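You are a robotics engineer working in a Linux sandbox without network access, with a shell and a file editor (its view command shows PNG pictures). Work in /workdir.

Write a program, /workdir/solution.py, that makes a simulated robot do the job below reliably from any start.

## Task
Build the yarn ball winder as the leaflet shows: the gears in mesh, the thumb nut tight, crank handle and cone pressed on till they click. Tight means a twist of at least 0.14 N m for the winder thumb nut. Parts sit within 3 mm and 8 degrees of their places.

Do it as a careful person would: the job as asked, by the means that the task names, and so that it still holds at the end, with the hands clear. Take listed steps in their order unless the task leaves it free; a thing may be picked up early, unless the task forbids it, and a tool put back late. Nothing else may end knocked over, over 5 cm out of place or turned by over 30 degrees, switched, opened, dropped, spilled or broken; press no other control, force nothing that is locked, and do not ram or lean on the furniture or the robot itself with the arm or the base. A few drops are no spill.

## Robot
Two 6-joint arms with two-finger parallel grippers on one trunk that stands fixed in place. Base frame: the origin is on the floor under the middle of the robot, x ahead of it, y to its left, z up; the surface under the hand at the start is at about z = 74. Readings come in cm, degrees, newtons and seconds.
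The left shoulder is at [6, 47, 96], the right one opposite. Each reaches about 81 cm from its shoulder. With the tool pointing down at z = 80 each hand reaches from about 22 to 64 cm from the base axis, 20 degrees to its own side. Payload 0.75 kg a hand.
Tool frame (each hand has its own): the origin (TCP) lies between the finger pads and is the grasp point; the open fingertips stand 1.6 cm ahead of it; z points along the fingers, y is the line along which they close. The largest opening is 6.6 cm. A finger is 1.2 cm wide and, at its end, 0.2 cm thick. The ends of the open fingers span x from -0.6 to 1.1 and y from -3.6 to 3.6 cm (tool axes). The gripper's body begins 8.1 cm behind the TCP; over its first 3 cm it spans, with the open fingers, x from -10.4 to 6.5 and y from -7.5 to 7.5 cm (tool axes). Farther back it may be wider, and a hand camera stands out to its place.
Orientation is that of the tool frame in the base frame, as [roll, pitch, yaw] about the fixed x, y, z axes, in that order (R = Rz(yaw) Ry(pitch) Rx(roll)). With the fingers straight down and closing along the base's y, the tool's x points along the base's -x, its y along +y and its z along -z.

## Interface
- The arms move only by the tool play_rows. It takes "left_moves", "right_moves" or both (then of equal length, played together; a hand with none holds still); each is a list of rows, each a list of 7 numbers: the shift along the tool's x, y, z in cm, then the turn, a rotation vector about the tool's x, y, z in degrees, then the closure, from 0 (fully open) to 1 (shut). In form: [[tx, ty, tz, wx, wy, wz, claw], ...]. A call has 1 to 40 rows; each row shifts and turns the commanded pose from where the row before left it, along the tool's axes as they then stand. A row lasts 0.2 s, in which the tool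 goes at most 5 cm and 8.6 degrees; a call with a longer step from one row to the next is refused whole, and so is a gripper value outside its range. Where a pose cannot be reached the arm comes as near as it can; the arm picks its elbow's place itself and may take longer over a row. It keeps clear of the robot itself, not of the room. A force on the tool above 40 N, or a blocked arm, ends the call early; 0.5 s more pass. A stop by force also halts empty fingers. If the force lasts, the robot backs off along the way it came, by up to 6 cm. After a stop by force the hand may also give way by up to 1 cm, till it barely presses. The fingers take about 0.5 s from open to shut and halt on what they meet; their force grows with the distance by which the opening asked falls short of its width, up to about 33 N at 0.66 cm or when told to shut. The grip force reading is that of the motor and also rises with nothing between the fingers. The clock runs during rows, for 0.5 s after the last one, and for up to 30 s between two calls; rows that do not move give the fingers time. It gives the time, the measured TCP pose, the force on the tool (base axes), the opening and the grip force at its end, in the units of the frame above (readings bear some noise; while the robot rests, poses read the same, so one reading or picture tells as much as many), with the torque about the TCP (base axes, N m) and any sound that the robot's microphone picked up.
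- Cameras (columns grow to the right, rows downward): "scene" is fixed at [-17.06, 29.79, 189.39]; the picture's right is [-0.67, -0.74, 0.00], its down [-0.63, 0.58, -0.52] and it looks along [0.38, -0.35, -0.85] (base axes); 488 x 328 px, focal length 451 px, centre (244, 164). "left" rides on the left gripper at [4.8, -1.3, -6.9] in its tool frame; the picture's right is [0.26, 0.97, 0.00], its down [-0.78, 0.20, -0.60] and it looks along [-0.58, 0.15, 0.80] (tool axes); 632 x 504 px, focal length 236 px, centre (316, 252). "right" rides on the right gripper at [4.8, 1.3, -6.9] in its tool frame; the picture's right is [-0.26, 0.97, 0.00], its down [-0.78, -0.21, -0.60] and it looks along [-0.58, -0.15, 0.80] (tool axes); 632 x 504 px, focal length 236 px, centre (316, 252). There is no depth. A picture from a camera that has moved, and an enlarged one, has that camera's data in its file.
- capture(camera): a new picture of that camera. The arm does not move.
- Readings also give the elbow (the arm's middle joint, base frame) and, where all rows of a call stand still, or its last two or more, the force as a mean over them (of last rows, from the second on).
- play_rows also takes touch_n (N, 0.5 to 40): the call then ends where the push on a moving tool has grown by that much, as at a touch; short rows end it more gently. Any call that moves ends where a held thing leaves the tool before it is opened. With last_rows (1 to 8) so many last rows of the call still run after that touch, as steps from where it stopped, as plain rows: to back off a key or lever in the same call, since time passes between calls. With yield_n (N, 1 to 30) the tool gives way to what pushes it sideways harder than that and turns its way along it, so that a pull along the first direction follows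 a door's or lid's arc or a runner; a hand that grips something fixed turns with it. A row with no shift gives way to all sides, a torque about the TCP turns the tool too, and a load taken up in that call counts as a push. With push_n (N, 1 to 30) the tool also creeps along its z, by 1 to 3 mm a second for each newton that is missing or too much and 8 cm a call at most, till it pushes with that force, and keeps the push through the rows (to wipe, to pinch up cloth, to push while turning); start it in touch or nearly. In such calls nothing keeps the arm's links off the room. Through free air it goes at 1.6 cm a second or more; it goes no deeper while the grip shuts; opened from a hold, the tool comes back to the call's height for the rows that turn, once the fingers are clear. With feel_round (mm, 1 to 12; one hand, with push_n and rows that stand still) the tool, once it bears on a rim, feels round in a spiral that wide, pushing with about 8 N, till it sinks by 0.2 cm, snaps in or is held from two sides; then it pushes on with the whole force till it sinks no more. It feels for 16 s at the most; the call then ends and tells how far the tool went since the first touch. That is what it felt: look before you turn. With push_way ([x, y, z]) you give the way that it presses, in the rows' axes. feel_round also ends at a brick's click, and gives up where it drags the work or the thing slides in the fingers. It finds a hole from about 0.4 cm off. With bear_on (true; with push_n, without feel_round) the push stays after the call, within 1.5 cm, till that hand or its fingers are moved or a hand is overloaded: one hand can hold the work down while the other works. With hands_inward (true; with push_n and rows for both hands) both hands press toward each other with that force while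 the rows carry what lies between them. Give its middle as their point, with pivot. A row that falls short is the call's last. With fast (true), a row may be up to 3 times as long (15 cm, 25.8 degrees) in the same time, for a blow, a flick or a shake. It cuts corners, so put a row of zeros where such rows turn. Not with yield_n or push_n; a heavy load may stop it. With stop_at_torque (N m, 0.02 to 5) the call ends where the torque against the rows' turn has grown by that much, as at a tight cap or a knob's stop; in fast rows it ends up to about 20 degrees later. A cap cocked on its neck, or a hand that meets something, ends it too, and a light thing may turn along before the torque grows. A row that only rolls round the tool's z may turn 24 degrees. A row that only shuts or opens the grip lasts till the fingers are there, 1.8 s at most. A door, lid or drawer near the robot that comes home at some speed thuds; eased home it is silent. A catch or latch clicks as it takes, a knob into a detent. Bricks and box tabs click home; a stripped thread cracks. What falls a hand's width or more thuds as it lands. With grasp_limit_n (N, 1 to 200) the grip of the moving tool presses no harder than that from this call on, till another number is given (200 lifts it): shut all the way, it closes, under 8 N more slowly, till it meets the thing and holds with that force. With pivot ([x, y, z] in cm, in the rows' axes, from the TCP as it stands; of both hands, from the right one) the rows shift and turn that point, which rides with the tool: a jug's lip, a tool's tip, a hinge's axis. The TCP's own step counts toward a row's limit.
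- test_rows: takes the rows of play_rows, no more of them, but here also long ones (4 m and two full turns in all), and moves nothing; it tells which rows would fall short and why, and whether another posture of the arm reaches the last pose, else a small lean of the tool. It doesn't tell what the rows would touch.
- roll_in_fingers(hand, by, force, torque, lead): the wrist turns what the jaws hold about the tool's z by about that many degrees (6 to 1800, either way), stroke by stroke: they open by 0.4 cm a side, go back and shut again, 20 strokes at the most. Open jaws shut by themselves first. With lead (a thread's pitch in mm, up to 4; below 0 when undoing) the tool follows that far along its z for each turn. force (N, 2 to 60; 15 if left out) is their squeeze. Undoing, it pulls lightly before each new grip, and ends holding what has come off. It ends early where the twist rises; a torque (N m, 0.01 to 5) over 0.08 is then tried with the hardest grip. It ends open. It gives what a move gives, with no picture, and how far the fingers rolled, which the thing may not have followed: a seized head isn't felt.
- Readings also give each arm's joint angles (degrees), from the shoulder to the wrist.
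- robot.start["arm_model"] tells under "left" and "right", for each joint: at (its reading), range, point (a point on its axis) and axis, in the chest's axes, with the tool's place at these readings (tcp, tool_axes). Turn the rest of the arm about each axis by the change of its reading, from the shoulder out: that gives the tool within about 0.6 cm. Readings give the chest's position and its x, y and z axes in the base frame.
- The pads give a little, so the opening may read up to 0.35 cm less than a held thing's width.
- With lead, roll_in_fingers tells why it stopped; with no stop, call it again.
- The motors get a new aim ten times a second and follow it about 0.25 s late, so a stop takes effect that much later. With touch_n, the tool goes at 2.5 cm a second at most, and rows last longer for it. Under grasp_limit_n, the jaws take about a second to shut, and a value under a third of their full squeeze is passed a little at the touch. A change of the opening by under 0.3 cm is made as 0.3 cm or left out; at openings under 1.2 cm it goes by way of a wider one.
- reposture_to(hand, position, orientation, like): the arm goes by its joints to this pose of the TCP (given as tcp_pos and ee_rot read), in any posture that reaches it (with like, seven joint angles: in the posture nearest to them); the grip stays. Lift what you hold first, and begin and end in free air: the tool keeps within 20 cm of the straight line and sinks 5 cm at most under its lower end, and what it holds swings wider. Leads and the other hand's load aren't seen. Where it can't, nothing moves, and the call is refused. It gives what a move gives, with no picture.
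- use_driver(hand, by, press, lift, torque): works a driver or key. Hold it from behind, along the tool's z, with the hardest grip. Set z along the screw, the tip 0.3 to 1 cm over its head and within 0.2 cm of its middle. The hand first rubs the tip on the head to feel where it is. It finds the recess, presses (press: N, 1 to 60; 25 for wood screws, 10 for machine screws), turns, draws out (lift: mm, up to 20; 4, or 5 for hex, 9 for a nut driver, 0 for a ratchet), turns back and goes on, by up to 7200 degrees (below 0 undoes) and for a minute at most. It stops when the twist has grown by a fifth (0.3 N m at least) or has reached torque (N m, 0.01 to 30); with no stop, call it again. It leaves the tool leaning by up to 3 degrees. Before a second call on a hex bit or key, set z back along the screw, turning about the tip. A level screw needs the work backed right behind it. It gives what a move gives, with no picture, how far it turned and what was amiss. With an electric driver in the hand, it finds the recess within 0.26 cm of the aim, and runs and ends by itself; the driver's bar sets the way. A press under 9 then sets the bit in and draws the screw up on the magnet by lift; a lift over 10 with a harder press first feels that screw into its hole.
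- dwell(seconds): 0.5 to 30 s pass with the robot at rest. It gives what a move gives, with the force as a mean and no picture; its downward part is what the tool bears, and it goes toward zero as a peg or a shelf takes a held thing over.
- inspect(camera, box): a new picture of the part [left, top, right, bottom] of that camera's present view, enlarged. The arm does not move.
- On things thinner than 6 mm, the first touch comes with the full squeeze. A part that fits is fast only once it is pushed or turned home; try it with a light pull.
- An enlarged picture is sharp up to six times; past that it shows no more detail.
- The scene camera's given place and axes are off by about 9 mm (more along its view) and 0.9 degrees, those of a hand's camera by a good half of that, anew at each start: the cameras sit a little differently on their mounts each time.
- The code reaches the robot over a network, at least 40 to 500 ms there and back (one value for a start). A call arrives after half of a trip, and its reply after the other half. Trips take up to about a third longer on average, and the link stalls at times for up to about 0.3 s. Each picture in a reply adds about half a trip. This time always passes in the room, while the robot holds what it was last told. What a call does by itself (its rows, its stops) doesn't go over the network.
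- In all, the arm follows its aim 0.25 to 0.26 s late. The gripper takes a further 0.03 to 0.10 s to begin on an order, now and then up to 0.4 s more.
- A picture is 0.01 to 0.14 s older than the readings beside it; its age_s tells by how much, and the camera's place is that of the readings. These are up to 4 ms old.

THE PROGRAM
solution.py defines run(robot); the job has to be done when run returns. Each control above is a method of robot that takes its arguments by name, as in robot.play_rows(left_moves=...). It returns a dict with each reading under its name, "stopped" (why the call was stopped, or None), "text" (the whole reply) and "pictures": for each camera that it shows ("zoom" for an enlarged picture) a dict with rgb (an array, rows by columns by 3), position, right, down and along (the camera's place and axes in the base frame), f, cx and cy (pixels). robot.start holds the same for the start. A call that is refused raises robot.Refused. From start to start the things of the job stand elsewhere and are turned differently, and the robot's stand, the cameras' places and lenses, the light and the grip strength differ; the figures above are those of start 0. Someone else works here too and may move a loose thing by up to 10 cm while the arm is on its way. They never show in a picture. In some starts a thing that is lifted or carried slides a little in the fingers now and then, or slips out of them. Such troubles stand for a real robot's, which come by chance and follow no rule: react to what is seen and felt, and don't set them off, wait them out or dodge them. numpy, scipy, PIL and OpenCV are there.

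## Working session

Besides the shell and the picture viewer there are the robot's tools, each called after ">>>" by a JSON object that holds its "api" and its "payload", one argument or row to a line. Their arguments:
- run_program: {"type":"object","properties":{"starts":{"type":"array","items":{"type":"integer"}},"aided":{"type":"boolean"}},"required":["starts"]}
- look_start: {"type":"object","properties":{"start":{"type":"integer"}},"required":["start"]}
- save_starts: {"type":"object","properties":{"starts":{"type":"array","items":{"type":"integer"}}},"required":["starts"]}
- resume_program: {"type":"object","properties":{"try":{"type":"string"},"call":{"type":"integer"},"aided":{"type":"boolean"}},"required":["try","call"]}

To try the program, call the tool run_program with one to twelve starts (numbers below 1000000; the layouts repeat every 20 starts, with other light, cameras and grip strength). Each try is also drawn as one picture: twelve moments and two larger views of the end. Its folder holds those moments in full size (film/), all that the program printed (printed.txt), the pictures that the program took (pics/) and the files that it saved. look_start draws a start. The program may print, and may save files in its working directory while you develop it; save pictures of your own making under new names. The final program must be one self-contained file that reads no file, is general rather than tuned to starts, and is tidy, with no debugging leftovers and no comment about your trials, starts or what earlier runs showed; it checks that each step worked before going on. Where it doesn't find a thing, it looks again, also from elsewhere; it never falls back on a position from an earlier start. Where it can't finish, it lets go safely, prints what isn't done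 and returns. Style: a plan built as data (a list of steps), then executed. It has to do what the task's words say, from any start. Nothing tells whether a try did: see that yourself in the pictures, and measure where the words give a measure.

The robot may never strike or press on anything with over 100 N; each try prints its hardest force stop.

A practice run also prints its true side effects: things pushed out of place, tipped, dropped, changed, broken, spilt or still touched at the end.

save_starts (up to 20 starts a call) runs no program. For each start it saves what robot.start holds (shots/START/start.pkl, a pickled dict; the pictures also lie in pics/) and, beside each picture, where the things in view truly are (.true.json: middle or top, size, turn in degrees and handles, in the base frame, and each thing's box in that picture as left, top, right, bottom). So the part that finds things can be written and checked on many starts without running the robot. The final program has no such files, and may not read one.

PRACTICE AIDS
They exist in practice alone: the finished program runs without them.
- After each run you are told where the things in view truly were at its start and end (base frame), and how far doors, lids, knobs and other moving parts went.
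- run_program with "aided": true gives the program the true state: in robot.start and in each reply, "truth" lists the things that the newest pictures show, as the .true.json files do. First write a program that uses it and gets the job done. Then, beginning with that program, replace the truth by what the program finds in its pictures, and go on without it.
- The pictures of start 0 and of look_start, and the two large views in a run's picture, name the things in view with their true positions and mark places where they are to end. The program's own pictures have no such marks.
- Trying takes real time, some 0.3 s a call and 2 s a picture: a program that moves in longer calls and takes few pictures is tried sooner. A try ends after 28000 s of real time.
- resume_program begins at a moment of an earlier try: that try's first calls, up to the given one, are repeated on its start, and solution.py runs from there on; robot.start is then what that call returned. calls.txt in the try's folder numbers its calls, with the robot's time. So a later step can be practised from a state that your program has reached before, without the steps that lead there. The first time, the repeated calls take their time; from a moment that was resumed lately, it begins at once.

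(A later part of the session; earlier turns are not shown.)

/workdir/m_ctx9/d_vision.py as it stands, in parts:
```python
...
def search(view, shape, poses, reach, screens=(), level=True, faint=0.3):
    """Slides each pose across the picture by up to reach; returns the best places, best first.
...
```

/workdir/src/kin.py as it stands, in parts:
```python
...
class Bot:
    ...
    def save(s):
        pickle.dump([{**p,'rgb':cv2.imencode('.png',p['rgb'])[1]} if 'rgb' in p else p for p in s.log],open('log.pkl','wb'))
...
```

View /workdir/v/m.png

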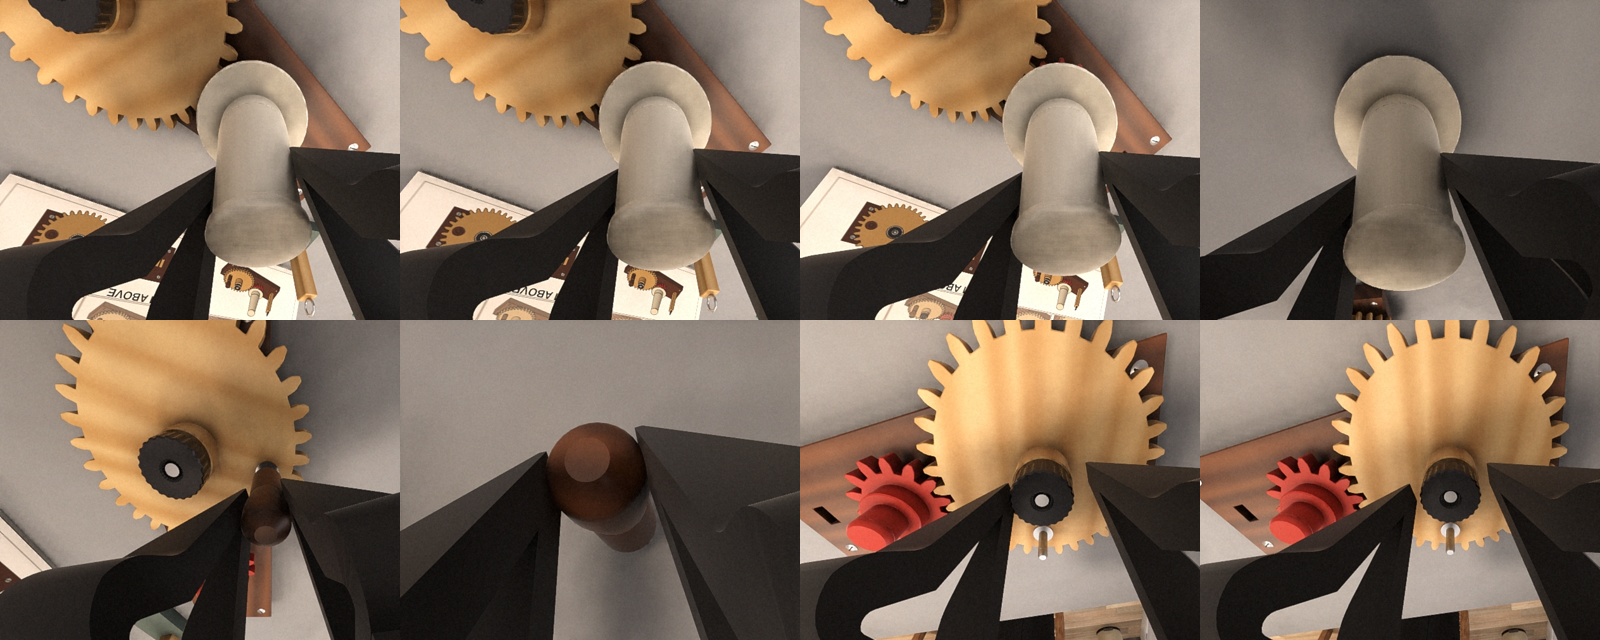

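>>> {"api": "run_program", "payload": {
  "starts": [110,111,112,113,114,115,116]
}}

```text
start 110: the program ran to its end; ended at 1015 s after 448 calls; force stops 0; side effects: none; picture: runs/043_start110/film.png
truly, at the start (base frame, cm): brass spacer middle [29.7, -38.6, 74.5], turned 87.0 degrees; brass spacer middle [25.9, -1.8, 74.5], turned -5.0 degrees; large gear middle [43.6, -44.3, 75.7], turned -57.0 degrees; small gear middle [50.0, -23.7, 76.0], turned -6.0 degrees; yarn guide middle [50.3, 8.4, 80.0], turned -110.0 degrees; winder thumb nut middle [28.1, -16.4, 74.6], turned 161.0 degrees; crank handle middle [48.3, -3.2, 74.9], turned -11.0 degrees; winding cone middle [23.8, -25.3, 76.5], turned 5.0 degrees; parts holder middle [49.2, 5.6, 75.6], turned -110.0 degrees; safety pin box middle [42.5, 24.0, 74.8], turned -97.0 degrees; teal mailer right inner wall middle [32.8, 32.7, 74.1], turned to 0.0 degrees (shut 90.0, open 0.0)
truly, at the end (base frame, cm): brass spacer middle [38.2, -23.7, 76.5], turned 103.0 degrees; brass spacer middle [38.2, -14.5, 76.5], turned -19.0 degrees; large gear middle [38.2, -23.7, 78.7], turned -20.0 degrees; small gear middle [38.2, -14.5, 79.0], turned 19.0 degrees; yarn guide middle [38.2, -6.3, 80.2], turned -90.0 degrees; winder thumb nut middle [38.2, -23.7, 80.5], turned 146.0 degrees; crank handle middle [42.3, -25.2, 80.7], turned -88.0 degrees; winding cone middle [38.2, -14.5, 83.8], turned 116.0 degrees; teal mailer right inner wall middle [32.8, 32.7, 74.1], turned to 0.0 degrees (shut 90.0, open 0.0); teal mailer right wall top middle [32.8, 36.4, 74.1], turned to 0.0 degrees (shut 90.0, open 0.0); teal mailer right front ear middle [23.1, 41.1, 74.1], turned to -0.0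 degrees (shut 90.0, open 0.0); teal mailer right outer wall middle [32.8, 40.2, 74.1], turned to 0.0 degrees (shut 90.0, open 0.0); safety pin box middle [42.5, 24.0, 74.8], turned -97.0 degrees; teal mailer right back ear middle [42.5, 41.1, 74.1], turned to 0.0 degrees (shut 90.0, open 0.0); teal mailer middle [32.8, 54.0, 74.1], turned -90.0 degrees; teal mailer back wall middle [42.6, 54.0, 74.1], turned to -0.0 degrees (shut 90.0, open 0.0)
truly, parts that move: teal mailer right inner wall turns from 90 (shut) to 0 (open) degrees: 0 at the start, 0 to 0 on the way, 0 at the end; teal mailer right wall top turns from 90 (shut) to 0 (open) degrees: 0 at the start, 0 to 0 on the way, 0 at the end; teal mailer right outer wall turns from 90 (shut) to 0 (open) degrees: 0 at the start, 0 to 0 on the way, 0 at the end; teal mailer right back ear turns from 90 (shut) to 0 (open) degrees: 0 at the start, 0 to 0 on the way, 0 at the end; teal mailer back wall turns from 90 (shut) to 0 (open) degrees: -0 at the start, -0 to -0 on the way, -0 at the end; teal mailer right lid wing turns from 90 (shut) to 0 (open) degrees: 0 at the start, 0 to 0 on the way, 0 at the end; teal mailer right front ear turns from 90 (shut) to 0 (open) degrees: -0 at the start, -0 to -0 on the way, -0 at the end; teal mailer front wall turns from 90 (shut) to 0 (open) degrees: 0 at the start, 0 to 0 on the way, 0 at the end
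small gear on the plain axle, in mesh: the small gear is not where it was
The winder is built.

start 111: the program ran to its end; ended at 912 s after 457 calls; force stops 0; side effects: none; picture: runs/043_start111/film.png
truly, at the start (base frame, cm): brass spacer middle [28.3, -8.5, 74.5], turned -11.0 degrees; brass spacer middle [36.8, -35.7, 74.5], turned 175.0 degrees; large gear middle [58.3, -45.4, 75.7], turned 7.0 degrees; small gear middle [32.4, 2.2, 76.0], turned 96.0 degrees; yarn guide middle [44.0, 10.8, 80.0], turned -79.0 degrees; crank handle middle [41.3, -26.5, 76.9], turned -128.0 degrees; winding cone middle [38.7, -47.8, 76.5], turned -147.0 degrees; parts holder middle [44.6, 7.9, 75.6], turned -79.0 degrees; safety pin box middle [47.5, 24.0, 74.8], turned -97.0 degrees; leaflet middle [66.2, -14.3, 87.3], turned -83.0 degrees; teal mailer right inner wall middle [37.8, 32.7, 74.1], turned to 0.0 degrees (shut 90.0, open 0.0)
truly, at the end (base frame, cm): brass spacer middle [43.2, -14.5, 76.5], turned -28.0 degrees; large gear middle [43.2, -23.7, 78.7], turned 19.0 degrees; small gear middle [43.2, -14.5, 79.0], turned 85.0 degrees; yarn guide middle [43.2, -6.3, 80.2], turned -90.0 degrees; winder thumb nut middle [43.2, -23.7, 80.5], turned 134.0 degrees; crank handle middle [47.3, -22.3, 80.7], turned -74.0 degrees; winding cone middle [43.2, -14.5, 83.8], turned 171.0 degrees; teal mailer right front ear middle [28.1, 41.1, 74.1], turned to -0.0 degrees (shut 90.0, open 0.0); teal mailer right inner wall middle [37.8, 32.7, 74.1], turned to 0.0 degrees (shut 90.0, open 0.0); teal mailer right wall top middle [37.8, 36.4, 74.1], turned to 0.0 degrees (shut 90.0, open 0.0); teal mailer right outer wall middle [37.8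, 40.2, 74.1], turned to 0.0 degrees (shut 90.0, open 0.0); safety pin box middle [47.5, 24.0, 74.8], turned -97.0 degrees; teal mailer front wall middle [28.0, 54.0, 74.1], turned to 0.0 degrees (shut 90.0, open 0.0); teal mailer middle [37.8, 54.0, 74.1], turned -90.0 degrees; parts holder middle [44.4, 8.2, 75.6], turned -78.0 degrees; teal mailer back wall middle [47.7, 54.0, 74.1], turned to -0.0 degrees (shut 90.0, open 0.0)
truly, parts that move: teal mailer right inner wall turns from 90 (shut) to 0 (open) degrees: 0 at the start, 0 to 0 on the way, 0 at the end; teal mailer right front ear turns from 90 (shut) to 0 (open) degrees: -0 at the start, -0 to -0 on the way, -0 at the end; teal mailer right wall top turns from 90 (shut) to 0 (open) degrees: 0 at the start, 0 to 0 on the way, 0 at the end; teal mailer right outer wall turns from 90 (shut) to 0 (open) degrees: 0 at the start, 0 to 0 on the way, 0 at the end; teal mailer front wall turns from 90 (shut) to 0 (open) degrees: 0 at the start, 0 to 0 on the way, 0 at the end; teal mailer back wall turns from 90 (shut) to 0 (open) degrees: -0 at the start, -0 to -0 on the way, -0 at the end; teal mailer right back ear turns from 90 (shut) to 0 (open) degrees: 0 at the start, 0 to 0 on the way, 0 at the end; teal mailer right lid wing turns from 90 (shut) to 0 (open) degrees: 0 at the start, 0 to 0 on the way, 0 at the end
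The winder is built.

start 112: the program ran to its end; ended at 1095 s after 510 calls; force stops 0; side effects: none; picture: runs/043_start112/film.png
truly, at the start (base frame, cm): brass spacer middle [38.3, -22.8, 74.5], turned 43.0 degrees; brass spacer middle [37.2, -1.3, 74.5], turned -31.0 degrees; large gear middle [59.8, -34.2, 75.7], turned 179.0 degrees; small gear middle [62.3, -10.7, 76.0], turned 61.0 degrees; yarn guide middle [52.5, 7.6, 80.0], turned -123.0 degrees; winder thumb nut middle [36.7, -29.1, 74.6], turned 38.0 degrees; crank handle middle [58.9, -22.2, 74.9], turned 27.0 degrees; winding cone middle [35.1, -42.3, 76.6], turned -106.0 degrees; parts holder middle [50.8, 5.1, 75.6], turned -123.0 degrees; safety pin box middle [52.5, 19.0, 74.8], turned -97.0 degrees; teal mailer right inner wall middle [42.8, 27.7, 74.1], turned to 0.0 degrees (shut 90.0, open 0.0); teal mailer right wall top middle [42.8, 31.4, 74.1], turned to 0.0 degrees (shut 90.0, open 0.0); teal mailer right front ear middle [33.1, 36.1, 74.1], turned to -0.0 degrees (shut 90.0, open 0.0); teal mailer right outer wall middle [42.8, 35.2, 74.1], turned to 0.0 degrees (shut 90.0, open 0.0)
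truly, at the end (base frame, cm): brass spacer middle [48.2, -19.5, 76.5], turned 44.0 degrees; brass spacer middle [48.2, -28.7, 76.5], turned -66.0 degrees; large gear middle [48.2, -28.7, 78.7], turned 175.0 degrees; small gear middle [48.2, -19.5, 79.0], turned 140.0 degrees; yarn guide middle [48.2, -11.3, 80.2], turned 91.0 degrees; winder thumb nut middle [48.2, -28.7, 80.6], turned 5.0 degrees; crank handle middle [43.8, -28.3, 80.7], turned -180.0 degrees; winding cone middle [48.2, -19.5, 83.8], turned 136.0 degrees; teal mailer right front ear middle [33.1, 36.1, 74.1], turned to -0.0 degrees (shut 90.0, open 0.0); teal mailer front wall middle [33.0, 49.0, 74.1], turned to 0.0 degrees (shut 90.0, open 0.0); teal mailer right outer wall middle [42.8, 35.2, 74.1], turned to 0.0 degrees (shut 90.0, open 0.0); teal mailer right wall top middle [42.8, 31.4, 74.1], turned to 0.0 degrees (shut 90.0, open 0.0); teal mailer right inner wall middle [42.8, 27.7, 74.1], turned to 0.0 degrees (shut 90.0, open 0.0); teal mailer middle [42.8, 49.0, 74.1], turned -90.0 degrees; teal mailer right back ear middle [52.5, 36.1, 74.1], turned to 0.0 degrees (shut 90.0, open 0.0); safety pin box middle [52.5, 19.0, 74.8], turned -97.0 degrees
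truly, parts that move: teal mailer right inner wall turns from 90 (shut) to 0 (open) degrees: 0 at the start, 0 to 0 on the way, 0 at the end; teal mailer right wall top turns from 90 (shut) to 0 (open) degrees: 0 at the start, 0 to 0 on the way, 0 at the end; teal mailer right front ear turns from 90 (shut) to 0 (open) degrees: -0 at the start, -0 to -0 on the way, -0 at the end; teal mailer right outer wall turns from 90 (shut) to 0 (open) degrees: 0 at the start, 0 to 0 on the way, 0 at the end; teal mailer front wall turns from 90 (shut) to 0 (open) degrees: 0 at the start, 0 to 0 on the way, 0 at the end; teal mailer right back ear turns from 90 (shut) to 0 (open) degrees: 0 at the start, 0 to 0 on the way, 0 at the end; teal mailer right lid wing turns from 90 (shut) to 0 (open) degrees: 0 at the start, 0 to 0 on the way, 0 at the end
The winder is built.

start 113: the program ran to its end; ended at 970 s after 530 calls; force stops 0; side effects: none; picture: runs/043_start113/film.png
truly, at the start (base frame, cm): brass spacer middle [35.4, -11.2, 74.5], turned -107.0 degrees; brass spacer middle [37.6, -32.2, 74.5], turned -132.0 degrees; large gear middle [49.3, -37.3, 75.7], turned -15.0 degrees; small gear middle [32.4, 0.2, 76.0], turned 87.0 degrees; yarn guide middle [56.9, 13.3, 80.0], turned -108.0 degrees; winder thumb nut middle [34.9, -16.9, 74.6], turned 22.0 degrees; crank handle middle [57.8, -24.6, 74.9], turned -36.0 degrees; winding cone middle [33.3, -42.6, 76.6], turned -90.0 degrees; parts holder middle [56.0, 10.4, 75.6], turned -108.0 degrees; safety pin box middle [52.5, 29.0, 74.8], turned -97.0 degrees; teal mailer right inner wall middle [42.8, 37.7, 74.1], turned to 0.0 degrees (shut 90.0, open 0.0); teal mailer right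 wall top middle [42.8, 41.4, 74.1], turned to 0.0 degrees (shut 90.0, open 0.0); teal mailer right outer wall middle [42.8, 45.2, 74.1], turned to 0.0 degrees (shut 90.0, open 0.0); teal mailer right front ear middle [33.1, 46.1, 74.1], turned to -0.0 degrees (shut 90.0, open 0.0)
truly, at the end (base frame, cm): brass spacer middle [48.2, -9.5, 76.5], turned -121.0 degrees; large gear middle [48.2, -18.7, 78.7], turned 12.0 degrees; small gear middle [48.2, -9.5, 79.0], turned 50.0 degrees; yarn guide middle [48.2, -1.3, 80.2], turned -90.0 degrees; winder thumb nut middle [48.2, -18.7, 80.6], turned 16.0 degrees; crank handle middle [52.5, -17.8, 80.7], turned -65.0 degrees; winding cone middle [48.2, -9.5, 83.8], turned -122.0 degrees; teal mailer right front ear middle [33.1, 46.1, 74.1], turned to -0.0 degrees (shut 90.0, open 0.0); teal mailer right inner wall middle [42.8, 37.7, 74.1], turned to 0.0 degrees (shut 90.0, open 0.0); teal mailer right wall top middle [42.8, 41.4, 74.1], turned to 0.0 degrees (shut 90.0, open 0.0); teal mailer right outer wall middle [42.8, 45.2, 74.1], turned to 0.0 degrees (shut 90.0, open 0.0); safety pin box middle [52.5, 29.0, 74.8], turned -97.0 degrees; teal mailer front wall middle [33.0, 59.0, 74.1], turned to 0.0 degrees (shut 90.0, open 0.0); teal mailer right back ear middle [52.5, 46.1, 74.1], turned to 0.0 degrees (shut 90.0, open 0.0); teal mailer middle [42.8, 59.0, 74.1], turned -90.0 degrees
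truly, parts that move: teal mailer right inner wall turns from 90 (shut) to 0 (open) degrees: 0 at the start, 0 to 0 on the way, 0 at the end; teal mailer right wall top turns from 90 (shut) to 0 (open) degrees: 0 at the start, 0 to 0 on the way, 0 at the end; teal mailer right outer wall turns from 90 (shut) to 0 (open) degrees: 0 at the start, 0 to 0 on the way, 0 at the end; teal mailer right front ear turns from 90 (shut) to 0 (open) degrees: -0 at the start, -0 to -0 on the way, -0 at the end; teal mailer front wall turns from 90 (shut) to 0 (open) degrees: 0 at the start, 0 to 0 on the way, 0 at the end; teal mailer right back ear turns from 90 (shut) to 0 (open) degrees: 0 at the start, 0 to 0 on the way, 0 at the end; teal mailer right lid wing turns from 90 (shut) to 0 (open) degrees: 0 at the start, 0 to 0 on the way, 0 at the end
The winder is built.

start 114: the program ran to its end; ended at 5420 s after 2900 calls; force stops 0; side effects: none; picture: runs/043_start114/film.png
truly, at the start (base frame, cm): brass spacer middle [57.1, 2.5, 74.5], turned 26.0 degrees; brass spacer middle [51.7, 6.0, 74.5], turned 131.0 degrees; large gear middle [55.5, -36.9, 75.7], turned -120.0 degrees; small gear middle [31.9, -26.8, 76.0], turned 164.0 degrees; yarn guide middle [51.5, 18.7, 80.0], turned -97.0 degrees; winder thumb nut middle [35.1, 4.4, 74.6], turned 65.0 degrees; crank handle middle [40.2, 3.5, 74.9], turned 178.0 degrees; winding cone middle [60.8, -20.2, 76.6], turned -118.0 degrees; parts holder middle [51.1, 15.7, 75.6], turned -97.0 degrees
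truly, at the end (base frame, cm): brass spacer middle [48.2, -18.7, 76.5], turned 12.0 degrees; brass spacer middle [48.2, -9.5, 76.5], turned -61.0 degrees; large gear middle [48.2, -18.7, 78.7], turned -54.0 degrees; small gear middle [48.2, -9.5, 79.0], turned -136.0 degrees; yarn guide middle [51.5, 18.7, 80.0], turned -97.0 degrees; winder thumb nut middle [48.2, -18.7, 80.4], turned -72.0 degrees; crank handle middle [40.2, 3.5, 74.9], turned 178.0 degrees; winding cone middle [60.8, -20.2, 76.6], turned -118.0 degrees; teal mailer right front ear middle [33.1, 46.1, 74.1], turned to -0.0 degrees (shut 90.0, open 0.0); teal mailer right inner wall middle [42.8, 37.7, 74.1], turned to 0.0 degrees (shut 90.0, open 0.0); teal mailer right wall top middle [42.8, 41.4, 74.1], turned to 0.0 degrees (shut 90.0, open 0.0); teal mailer right outer wall middle [42.8, 45.2, 74.1], turned to 0.0 degrees (shut 90.0, open 0.0); safety pin box middle [52.5, 29.0, 74.8], turned -97.0 degrees; teal mailer front wall middle [33.0, 59.0, 74.1], turned to 0.0 degrees (shut 90.0, open 0.0); parts holder middle [51.1, 15.7, 75.6], turned -97.0 degrees; teal mailer middle [42.8, 59.0, 74.1], turned -90.0 degrees
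truly, parts that move: teal mailer right front ear turns from 90 (shut) to 0 (open) degrees: -0 at the start, -0 to -0 on the way, -0 at the end; teal mailer right inner wall turns from 90 (shut) to 0 (open) degrees: 0 at the start, 0 to 0 on the way, 0 at the end; teal mailer right wall top turns from 90 (shut) to 0 (open) degrees: 0 at the start, 0 to 0 on the way, 0 at the end; teal mailer right outer wall turns from 90 (shut) to 0 (open) degrees: 0 at the start, 0 to 0 on the way, 0 at the end; teal mailer front wall turns from 90 (shut) to 0 (open) degrees: 0 at the start, 0 to 0 on the way, 0 at the end; teal mailer right lid wing turns from 90 (shut) to 0 (open) degrees: 0 at the start, 0 to 0 on the way, 0 at the end; teal mailer back wall turns from 90 (shut) to 0 (open) degrees: -0 at the start, -0 to -0 on the way, -0 at the end; teal mailer lid turns from 90 (shut) to 0 (open) degrees: -0 at the start, -0 to -0 on the way, -0 at the end
large gear on the threaded axle: the right arm stopped in row 7 (right hand): the held thing left the tool; the commanded pose is now the measured one
thumb nut screwed on tight: the right arm stopped in row 6 (right hand): the held thing left the tool; the commanded pose is now the measured one
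thumb nut screwed on tight: the thumb nut does not come tight
thumb nut screwed on tight: the thumb nut does not come tight
thumb nut screwed on tight: the thumb nut does not come tight
thumb nut screwed on tight: the thumb nut does not come tight
thumb nut screwed on tight: the thumb nut does not come tight
thumb nut screwed on tight: the thumb nut does not come tight
thumb nut screwed on tight: the thumb nut does not come tight
thumb nut screwed on tight: the thumb nut does not come tight
thumb nut screwed on tight: the thumb nut does not come tight
Not done: thumb nut screwed on tight; crank handle pressed on to the large gear's pin; cone pressed on to the small gear; yarn guide in its slot

start 115: the program ran to its end; ended at 1112 s after 526 calls; force stops 0; side effects: none; picture: runs/043_start115/film.png
truly, at the start (base frame, cm): brass spacer middle [54.1, 14.1, 74.5], turned -81.0 degrees; brass spacer middle [22.2, 4.9, 74.5], turned -1.0 degrees; large gear middle [44.0, -36.6, 75.7], turned -120.0 degrees; small gear middle [27.4, -8.6, 76.0], turned 129.0 degrees; yarn guide middle [49.3, 2.0, 80.0], turned -63.0 degrees; winder thumb nut middle [20.8, -28.3, 74.6], turned -110.0 degrees; crank handle middle [51.4, 21.7, 74.9], turned -56.0 degrees; winding cone middle [46.2, -20.8, 76.6], turned 89.0 degrees; parts holder middle [50.6, -0.6, 75.6], turned -63.0 degrees; leaflet middle [68.0, -6.4, 87.3], turned -88.0 degrees; safety pin box middle [42.5, 29.0, 74.8], turned -97.0 degrees; teal mailer right inner wall middle [32.8, 37.7, 74.1], turned to 0.0 degrees (shut 90.0, open 0.0); teal mailer right wall top middle [32.8, 41.4, 74.1], turned to 0.0 degrees (shut 90.0, open 0.0)
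truly, at the end (base frame, cm): brass spacer middle [38.2, -18.7, 76.5], turned -93.0 degrees; large gear middle [38.2, -18.7, 78.7], turned -84.0 degrees; small gear middle [38.2, -9.5, 79.0], turned 115.0 degrees; yarn guide middle [38.2, -1.3, 80.2], turned -89.0 degrees; crank handle middle [38.6, -23.0, 80.7], turned 17.0 degrees; winding cone middle [38.2, -9.5, 83.8], turned 178.0 degrees; teal mailer right inner wall middle [32.8, 37.7, 74.1], turned to 0.0 degrees (shut 90.0, open 0.0); teal mailer right wall top middle [32.8, 41.4, 74.1], turned to 0.0 degrees (shut 90.0, open 0.0); teal mailer right front ear middle [23.1, 46.1, 74.1], turned to -0.0 degrees (shut 90.0, open 0.0); teal mailer right outer wall middle [32.8, 45.2, 74.1], turned to 0.0 degrees (shut 90.0, open 0.0); safety pin box middle [42.5, 29.0, 74.8], turned -97.0 degrees; teal mailer right back ear middle [42.5, 46.1, 74.1], turned to 0.0 degrees (shut 90.0, open 0.0); teal mailer front wall middle [23.0, 59.0, 74.1], turned to 0.0 degrees (shut 90.0, open 0.0); teal mailer middle [32.8, 59.0, 74.1], turned -90.0 degrees; teal mailer right lid wing middle [52.4, 47.2, 74.1], turned to 0.0 degrees (shut 90.0, open 0.0); teal mailer back wall middle [42.6, 59.0, 74.1], turned to -0.0 degrees (shut 90.0, open 0.0)
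truly, parts that move: teal mailer right inner wall turns from 90 (shut) to 0 (open) degrees: 0 at the start, 0 to 0 on the way, 0 at the end; teal mailer right wall top turns from 90 (shut) to 0 (open) degrees: 0 at the start, 0 to 0 on the way, 0 at the end; teal mailer right outer wall turns from 90 (shut) to 0 (open) degrees: 0 at the start, 0 to 0 on the way, 0 at the end; teal mailer right front ear turns from 90 (shut) to 0 (open) degrees: -0 at the start, -0 to -0 on the way, -0 at the end; teal mailer right back ear turns from 90 (shut) to 0 (open) degrees: 0 at the start, 0 to 0 on the way, 0 at the end; teal mailer front wall turns from 90 (shut) to 0 (open) degrees: 0 at the start, 0 to 0 on the way, 0 at the end; teal mailer right lid wing turns from 90 (shut) to 0 (open) degrees: 0 at the start, 0 to 0 on the way, 0 at the end; teal mailer back wall turns from 90 (shut) to 0 (open) degrees: -0 at the start, -0 to -0 on the way, -0 at the end
The winder is built.

start 116: the program ran to its end; ended at 998 s after 492 calls; force stops 0; side effects: none; picture: runs/043_start116/film.png
truly, at the start (base frame, cm): brass spacer middle [31.0, -37.3, 74.5], turned -18.0 degrees; brass spacer middle [24.1, -39.2, 74.5], turned -63.0 degrees; large gear middle [52.6, -41.3, 75.7], turned -123.0 degrees; small gear middle [31.4, -2.2, 76.0], turned 18.0 degrees; yarn guide middle [45.4, 10.3, 80.0], turned -111.0 degrees; winder thumb nut middle [33.8, -22.1, 74.6], turned 155.0 degrees; crank handle middle [33.5, -11.2, 74.9], turned -149.0 degrees; winding cone middle [33.0, -51.8, 76.6], turned 19.0 degrees; parts holder middle [44.4, 7.5, 75.6], turned -111.0 degrees; safety pin box middle [47.5, 24.0, 74.8], turned -97.0 degrees; teal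 mailer right inner wall middle [37.8, 32.7, 74.1], turned to 0.0 degrees (shut 90.0, open 0.0); teal mailer right wall top middle [37.8, 36.4, 74.1], turned to 0.0 degrees (shut 90.0, open 0.0); leaflet middle [74.3, -22.7, 87.3], turned -92.0 degrees
truly, at the end (base frame, cm): large gear middle [43.2, -23.7, 78.7], turned -93.0 degrees; small gear middle [43.2, -14.5, 79.0], turned 8.0 degrees; yarn guide middle [43.2, -6.3, 80.2], turned -91.0 degrees; winder thumb nut middle [43.2, -23.7, 80.6], turned 158.0 degrees; crank handle middle [43.0, -28.1, 80.7], turned -79.0 degrees; winding cone middle [43.2, -14.5, 83.8], turned 135.0 degrees; teal mailer right front ear middle [28.1, 41.1, 74.1], turned to -0.0 degrees (shut 90.0, open 0.0); teal mailer right inner wall middle [37.8, 32.7, 74.1], turned to 0.0 degrees (shut 90.0, open 0.0); teal mailer right wall top middle [37.8, 36.4, 74.1], turned to 0.0 degrees (shut 90.0, open 0.0); teal mailer right outer wall middle [37.8, 40.2, 74.1], turned to 0.0 degrees (shut 90.0, open 0.0); teal mailer front wall middle [28.0, 54.0, 74.1], turned to 0.0 degrees (shut 90.0, open 0.0); safety pin box middle [47.5, 24.0, 74.8], turned -97.0 degrees; teal mailer right back ear middle [47.5, 41.1, 74.1], turned to 0.0 degrees (shut 90.0, open 0.0); teal mailer middle [37.8, 54.0, 74.1], turned -90.0 degrees; teal mailer back wall middle [47.7, 54.0, 74.1], turned to -0.0 degrees (shut 90.0, open 0.0); parts holder middle [44.3, 7.4, 75.6], turned -110.0 degrees
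truly, parts that move: teal mailer right inner wall turns from 90 (shut) to 0 (open) degrees: 0 at the start, 0 to 0 on the way, 0 at the end; teal mailer right wall top turns from 90 (shut) to 0 (open) degrees: 0 at the start, 0 to 0 on the way, 0 at the end; teal mailer right front ear turns from 90 (shut) to 0 (open) degrees: -0 at the start, -0 to -0 on the way, -0 at the end; teal mailer right outer wall turns from 90 (shut) to 0 (open) degrees: 0 at the start, 0 to 0 on the way, 0 at the end; teal mailer front wall turns from 90 (shut) to 0 (open) degrees: 0 at the start, 0 to 0 on the way, 0 at the end; teal mailer right back ear turns from 90 (shut) to 0 (open) degrees: 0 at the start, 0 to 0 on the way, 0 at the end; teal mailer right lid wing turns from 90 (shut) to 0 (open) degrees: 0 at the start, 0 to 0 on the way, 0 at the end; teal mailer back wall turns from 90 (shut) to 0 (open) degrees: -0 at the start, -0 to -0 on the way, -0 at the end
small gear on the plain axle, in mesh: the small gear is not where it was
The winder is built.
```

```bash
cd /workdir && ls runs/043_start114; sed -n 150,330p runs/043_start114/calls.txt | awk '{printf "%s:%s:%s  ", $1,$2,substr($4,1,4)} END{print ""}' | fold -w 220; ls runs/043_start114/pics | grep png | sed -n 60,150p | tr '\n' ' '; grep -n "def nut_shape" -A14 m/b_shapes.py
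```

```text
calls.txt
film
film.png
pics
printed.txt
solution.py
150:359.3:play  151:359.6:insp  152:360.0:insp  153:364.1:play  154:365.5:play  155:366.9:play  156:368.3:play  157:368.5:insp  158:371.1:play  159:371.4:insp  160:374.1:play  161:375.5:play  162:377.7:play  163:378.0:in
sp  164:381.1:play  165:382.1:repo  166:383.1:repo  167:384.2:play  168:385.4:play  169:386.8:play  170:390.8:play  171:395.0:play  172:397.2:play  173:397.4:insp  174:402.8:play  175:403.9:play  176:404.2:insp  177:411.
3:play  178:412.7:play  179:414.1:play  180:414.4:insp  181:416.9:play  182:417.2:insp  183:420.0:play  184:421.3:play  185:423.5:play  186:423.8:insp  187:429.3:play  188:429.6:insp  189:430.2:insp  190:432.0:play  191:
433.3:play  192:434.7:play  193:437.9:play  194:438.2:insp  195:438.8:insp  196:440.7:play  197:441.0:insp  198:441.7:insp  199:443.2:play  200:444.6:play  201:446.0:play  202:447.3:play  203:448.7:play  204:449.0:insp  
205:449.6:insp  206:451.4:play  207:452.9:play  208:454.3:play  209:457.5:play  210:457.8:insp  211:458.4:insp  212:463.6:play  213:463.8:insp  214:464.5:insp  215:465.9:play  216:467.2:play  217:471.2:play  218:471.5:in
sp  219:471.9:insp  220:482.9:play  221:485.0:play  222:486.2:play  223:487.6:play  224:487.9:insp  225:490.5:play  226:490.8:insp  227:493.2:play  228:494.6:play  229:496.8:play  230:497.0:insp  231:505.2:play  232:505.
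4:insp  233:506.0:insp  234:508.4:play  235:510.0:play  236:511.3:play  237:511.6:insp  238:512.2:insp  239:514.2:play  240:517.8:play  241:518.0:insp  242:518.6:insp  243:523.0:play  244:523.3:insp  245:523.8:insp  246:
525.5:play  247:526.8:play  248:530.8:play  249:531.1:insp  250:531.5:insp  251:539.3:play  252:540.5:play  253:541.8:play  254:542.1:insp  255:544.7:play  256:545.0:insp  257:547.6:play  258:549.0:play  259:551.2:play  
260:551.4:insp  261:556.7:play  262:557.0:insp  263:558.6:play  264:561.2:play  265:562.3:play  266:563.7:play  267:567.7:play  268:568.0:insp  269:576.8:play  270:578.0:play  271:579.4:play  272:579.6:insp  273:582.3:pl
ay  274:582.5:insp  275:585.2:play  276:586.5:play  277:587.9:play  278:589.3:play  279:591.5:play  280:591.8:insp  281:594.7:play  282:595.7:repo  283:596.6:repo  284:597.8:play  285:599.0:play  286:600.8:play  287:604.
8:play  288:611.4:play  289:612.8:play  290:613.0:insp  291:619.2:play  292:620.4:play  293:620.6:insp  294:629.2:play  295:630.5:play  296:631.9:play  297:632.2:insp  298:634.6:play  299:634.9:insp  300:637.3:play  301:
638.7:play  302:640.9:play  303:641.1:insp  304:646.5:play  305:646.8:insp  306:647.4:insp  307:649.6:play  308:651.0:play  309:652.3:play  310:652.6:insp  311:653.2:insp  312:655.4:play  313:658.8:play  314:659.1:insp  
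315:659.7:insp  316:661.5:play  317:662.9:play  318:666.9:play  319:667.2:insp  320:667.6:insp  321:677.4:play  322:680.8:play  323:681.9:play  324:684.1:play  325:685.5:play  326:686.9:play  327:688.2:play  328:689.6:pl
ay  329:691.0:play  330:692.4:play  
1154_zoom.png 1175_zoom.png 1176_zoom.png 1197_zoom.png 1198_zoom.png 119_zoom.png 120_zoom.png 1218_zoom.png 1219_zoom.png 122_zoom.png 123_zoom.png 1242_zoom.png 1243_zoom.png 1246_zoom.png 1247_zoom.png 1269_zoom.png 1270_zoom.png 128_zoom.png 1290_zoom.png 1291_zoom.png 129_zoom.png 1312_zoom.png 1313_zoom.png 1333_zoom.png 1334_zoom.png 1354_zoom.png 1355_zoom.png 135_zoom.png 1375_zoom.png 1376_zoom.png 137_zoom.png 1398_zoom.png 1399_zoom.png 1419_zoom.png 141_zoom.png 1420_zoom.png 1441_zoom.png 1442_zoom.png 144_zoom.png 1464_zoom.png 1465_zoom.png 1487_zoom.png 1488_zoom.png 1508_zoom.png 1509_zoom.png 1531_zoom.png 1532_zoom.png 1535_zoom.png 1536_zoom.png 153_zoom.png 1558_zoom.png 1559_zoom.png 1579_zoom.png 1580_zoom.png 159_zoom.png 1600_zoom.png 1601_zoom.png 161_zoom.png 1622_zoom.png 1623_zoom.png 1643_zoom.png 1644_zoom.png 1664_zoom.png 1665_zoom.png 166_zoom.png 1685_zoom.png 1686_zoom.png 168_zoom.png 169_zoom.png 1707_zoom.png 1708_zoom.png 172_zoom.png 1730_zoom.png 1731_zoom.png 173_zoom.png 1751_zoom.png 1752_zoom.png 176_zoom.png 1772_zoom.png 1773_zoom.png 177_zoom.png 1794_zoom.png 1795_zoom.png 1815_zoom.png 1816_zoom.png 1819_zoom.png 181_zoom.png 1820_zoom.png 182_zoom.png 1842_zoom.png 1843_zoom.png 139:def nut_shape():
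140-    """The rim has 24 lobes; its edge points lie on the crests and in the troughs by turns."""
141-    shape = Shape().lathe([(0.8, 0), (0.8, 0.36), (1.36, 0.36), (1.36, 1.22)], outline=0)
142-    radii = np.tile([1.43, 1.37], 24)
143-    return shape.ring(radii, 0.36, 48).ring(radii, 1.22, 48).ring(0.52, 1.3, 24).ring(0.76, 0, 24)
144-
145-
146-def small_gear_shape():
147-    shape = Shape().lathe([(3.15, 0), (3.15, 1)], outline=0)
148-    shape.teeth(14, [(2.28, 0.3), (2.6, 0.324), (2.85, 0.268), (3.15, 0.104)], 1)
149-    shape.lathe([(1.6, 1), (1.6, 2.15), (0.95, 2.15), (0.95, 3.45)], outline=4)
150-    shape.lathe([(1.02, 3.6), (0.85, 4)], outline=0)
151-    return shape.ring(1.6, 1).ring(1.6, 2.15).ring(0.95, 2.15, 20).ring(0.85, 4, 24)
152-
153-
```

View /workdir/runs/043_start114/film.png

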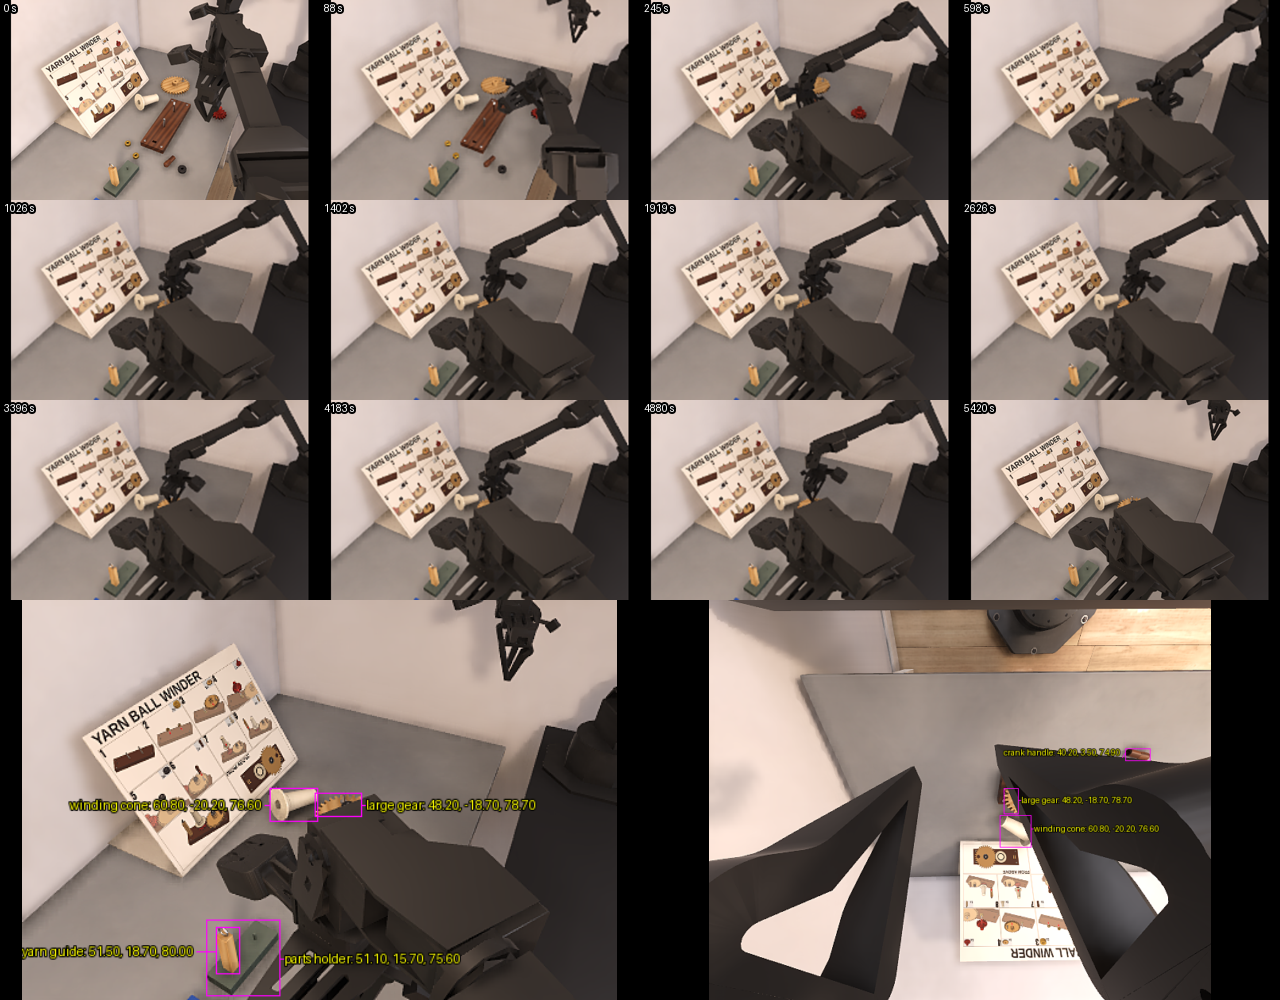

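```bash
cd /workdir && python - <<'E'
from PIL import Image, ImageDraw
import glob,re
d='runs/043_start114'
fs=sorted((int(re.search(r'/(\d+)_',f)[1]),f) for f in glob.glob(d+'/pics/*.png'))
print([n for n,f in fs if 270<n<520])
sel=[x for x in fs if 298<=x[0]][:16]
out=Image.new('RGB',(4*400,4*320))
for k,(n,f) in enumerate(sel):
    im=Image.open(f).convert('RGB').resize((400,320)); ImageDraw.Draw(im).text((4,4),str(n),fill=(255,255,0)); out.paste(im,(k%4*400,k//4*320))
out.save('v/m.png')
E
```

```text
[]
```

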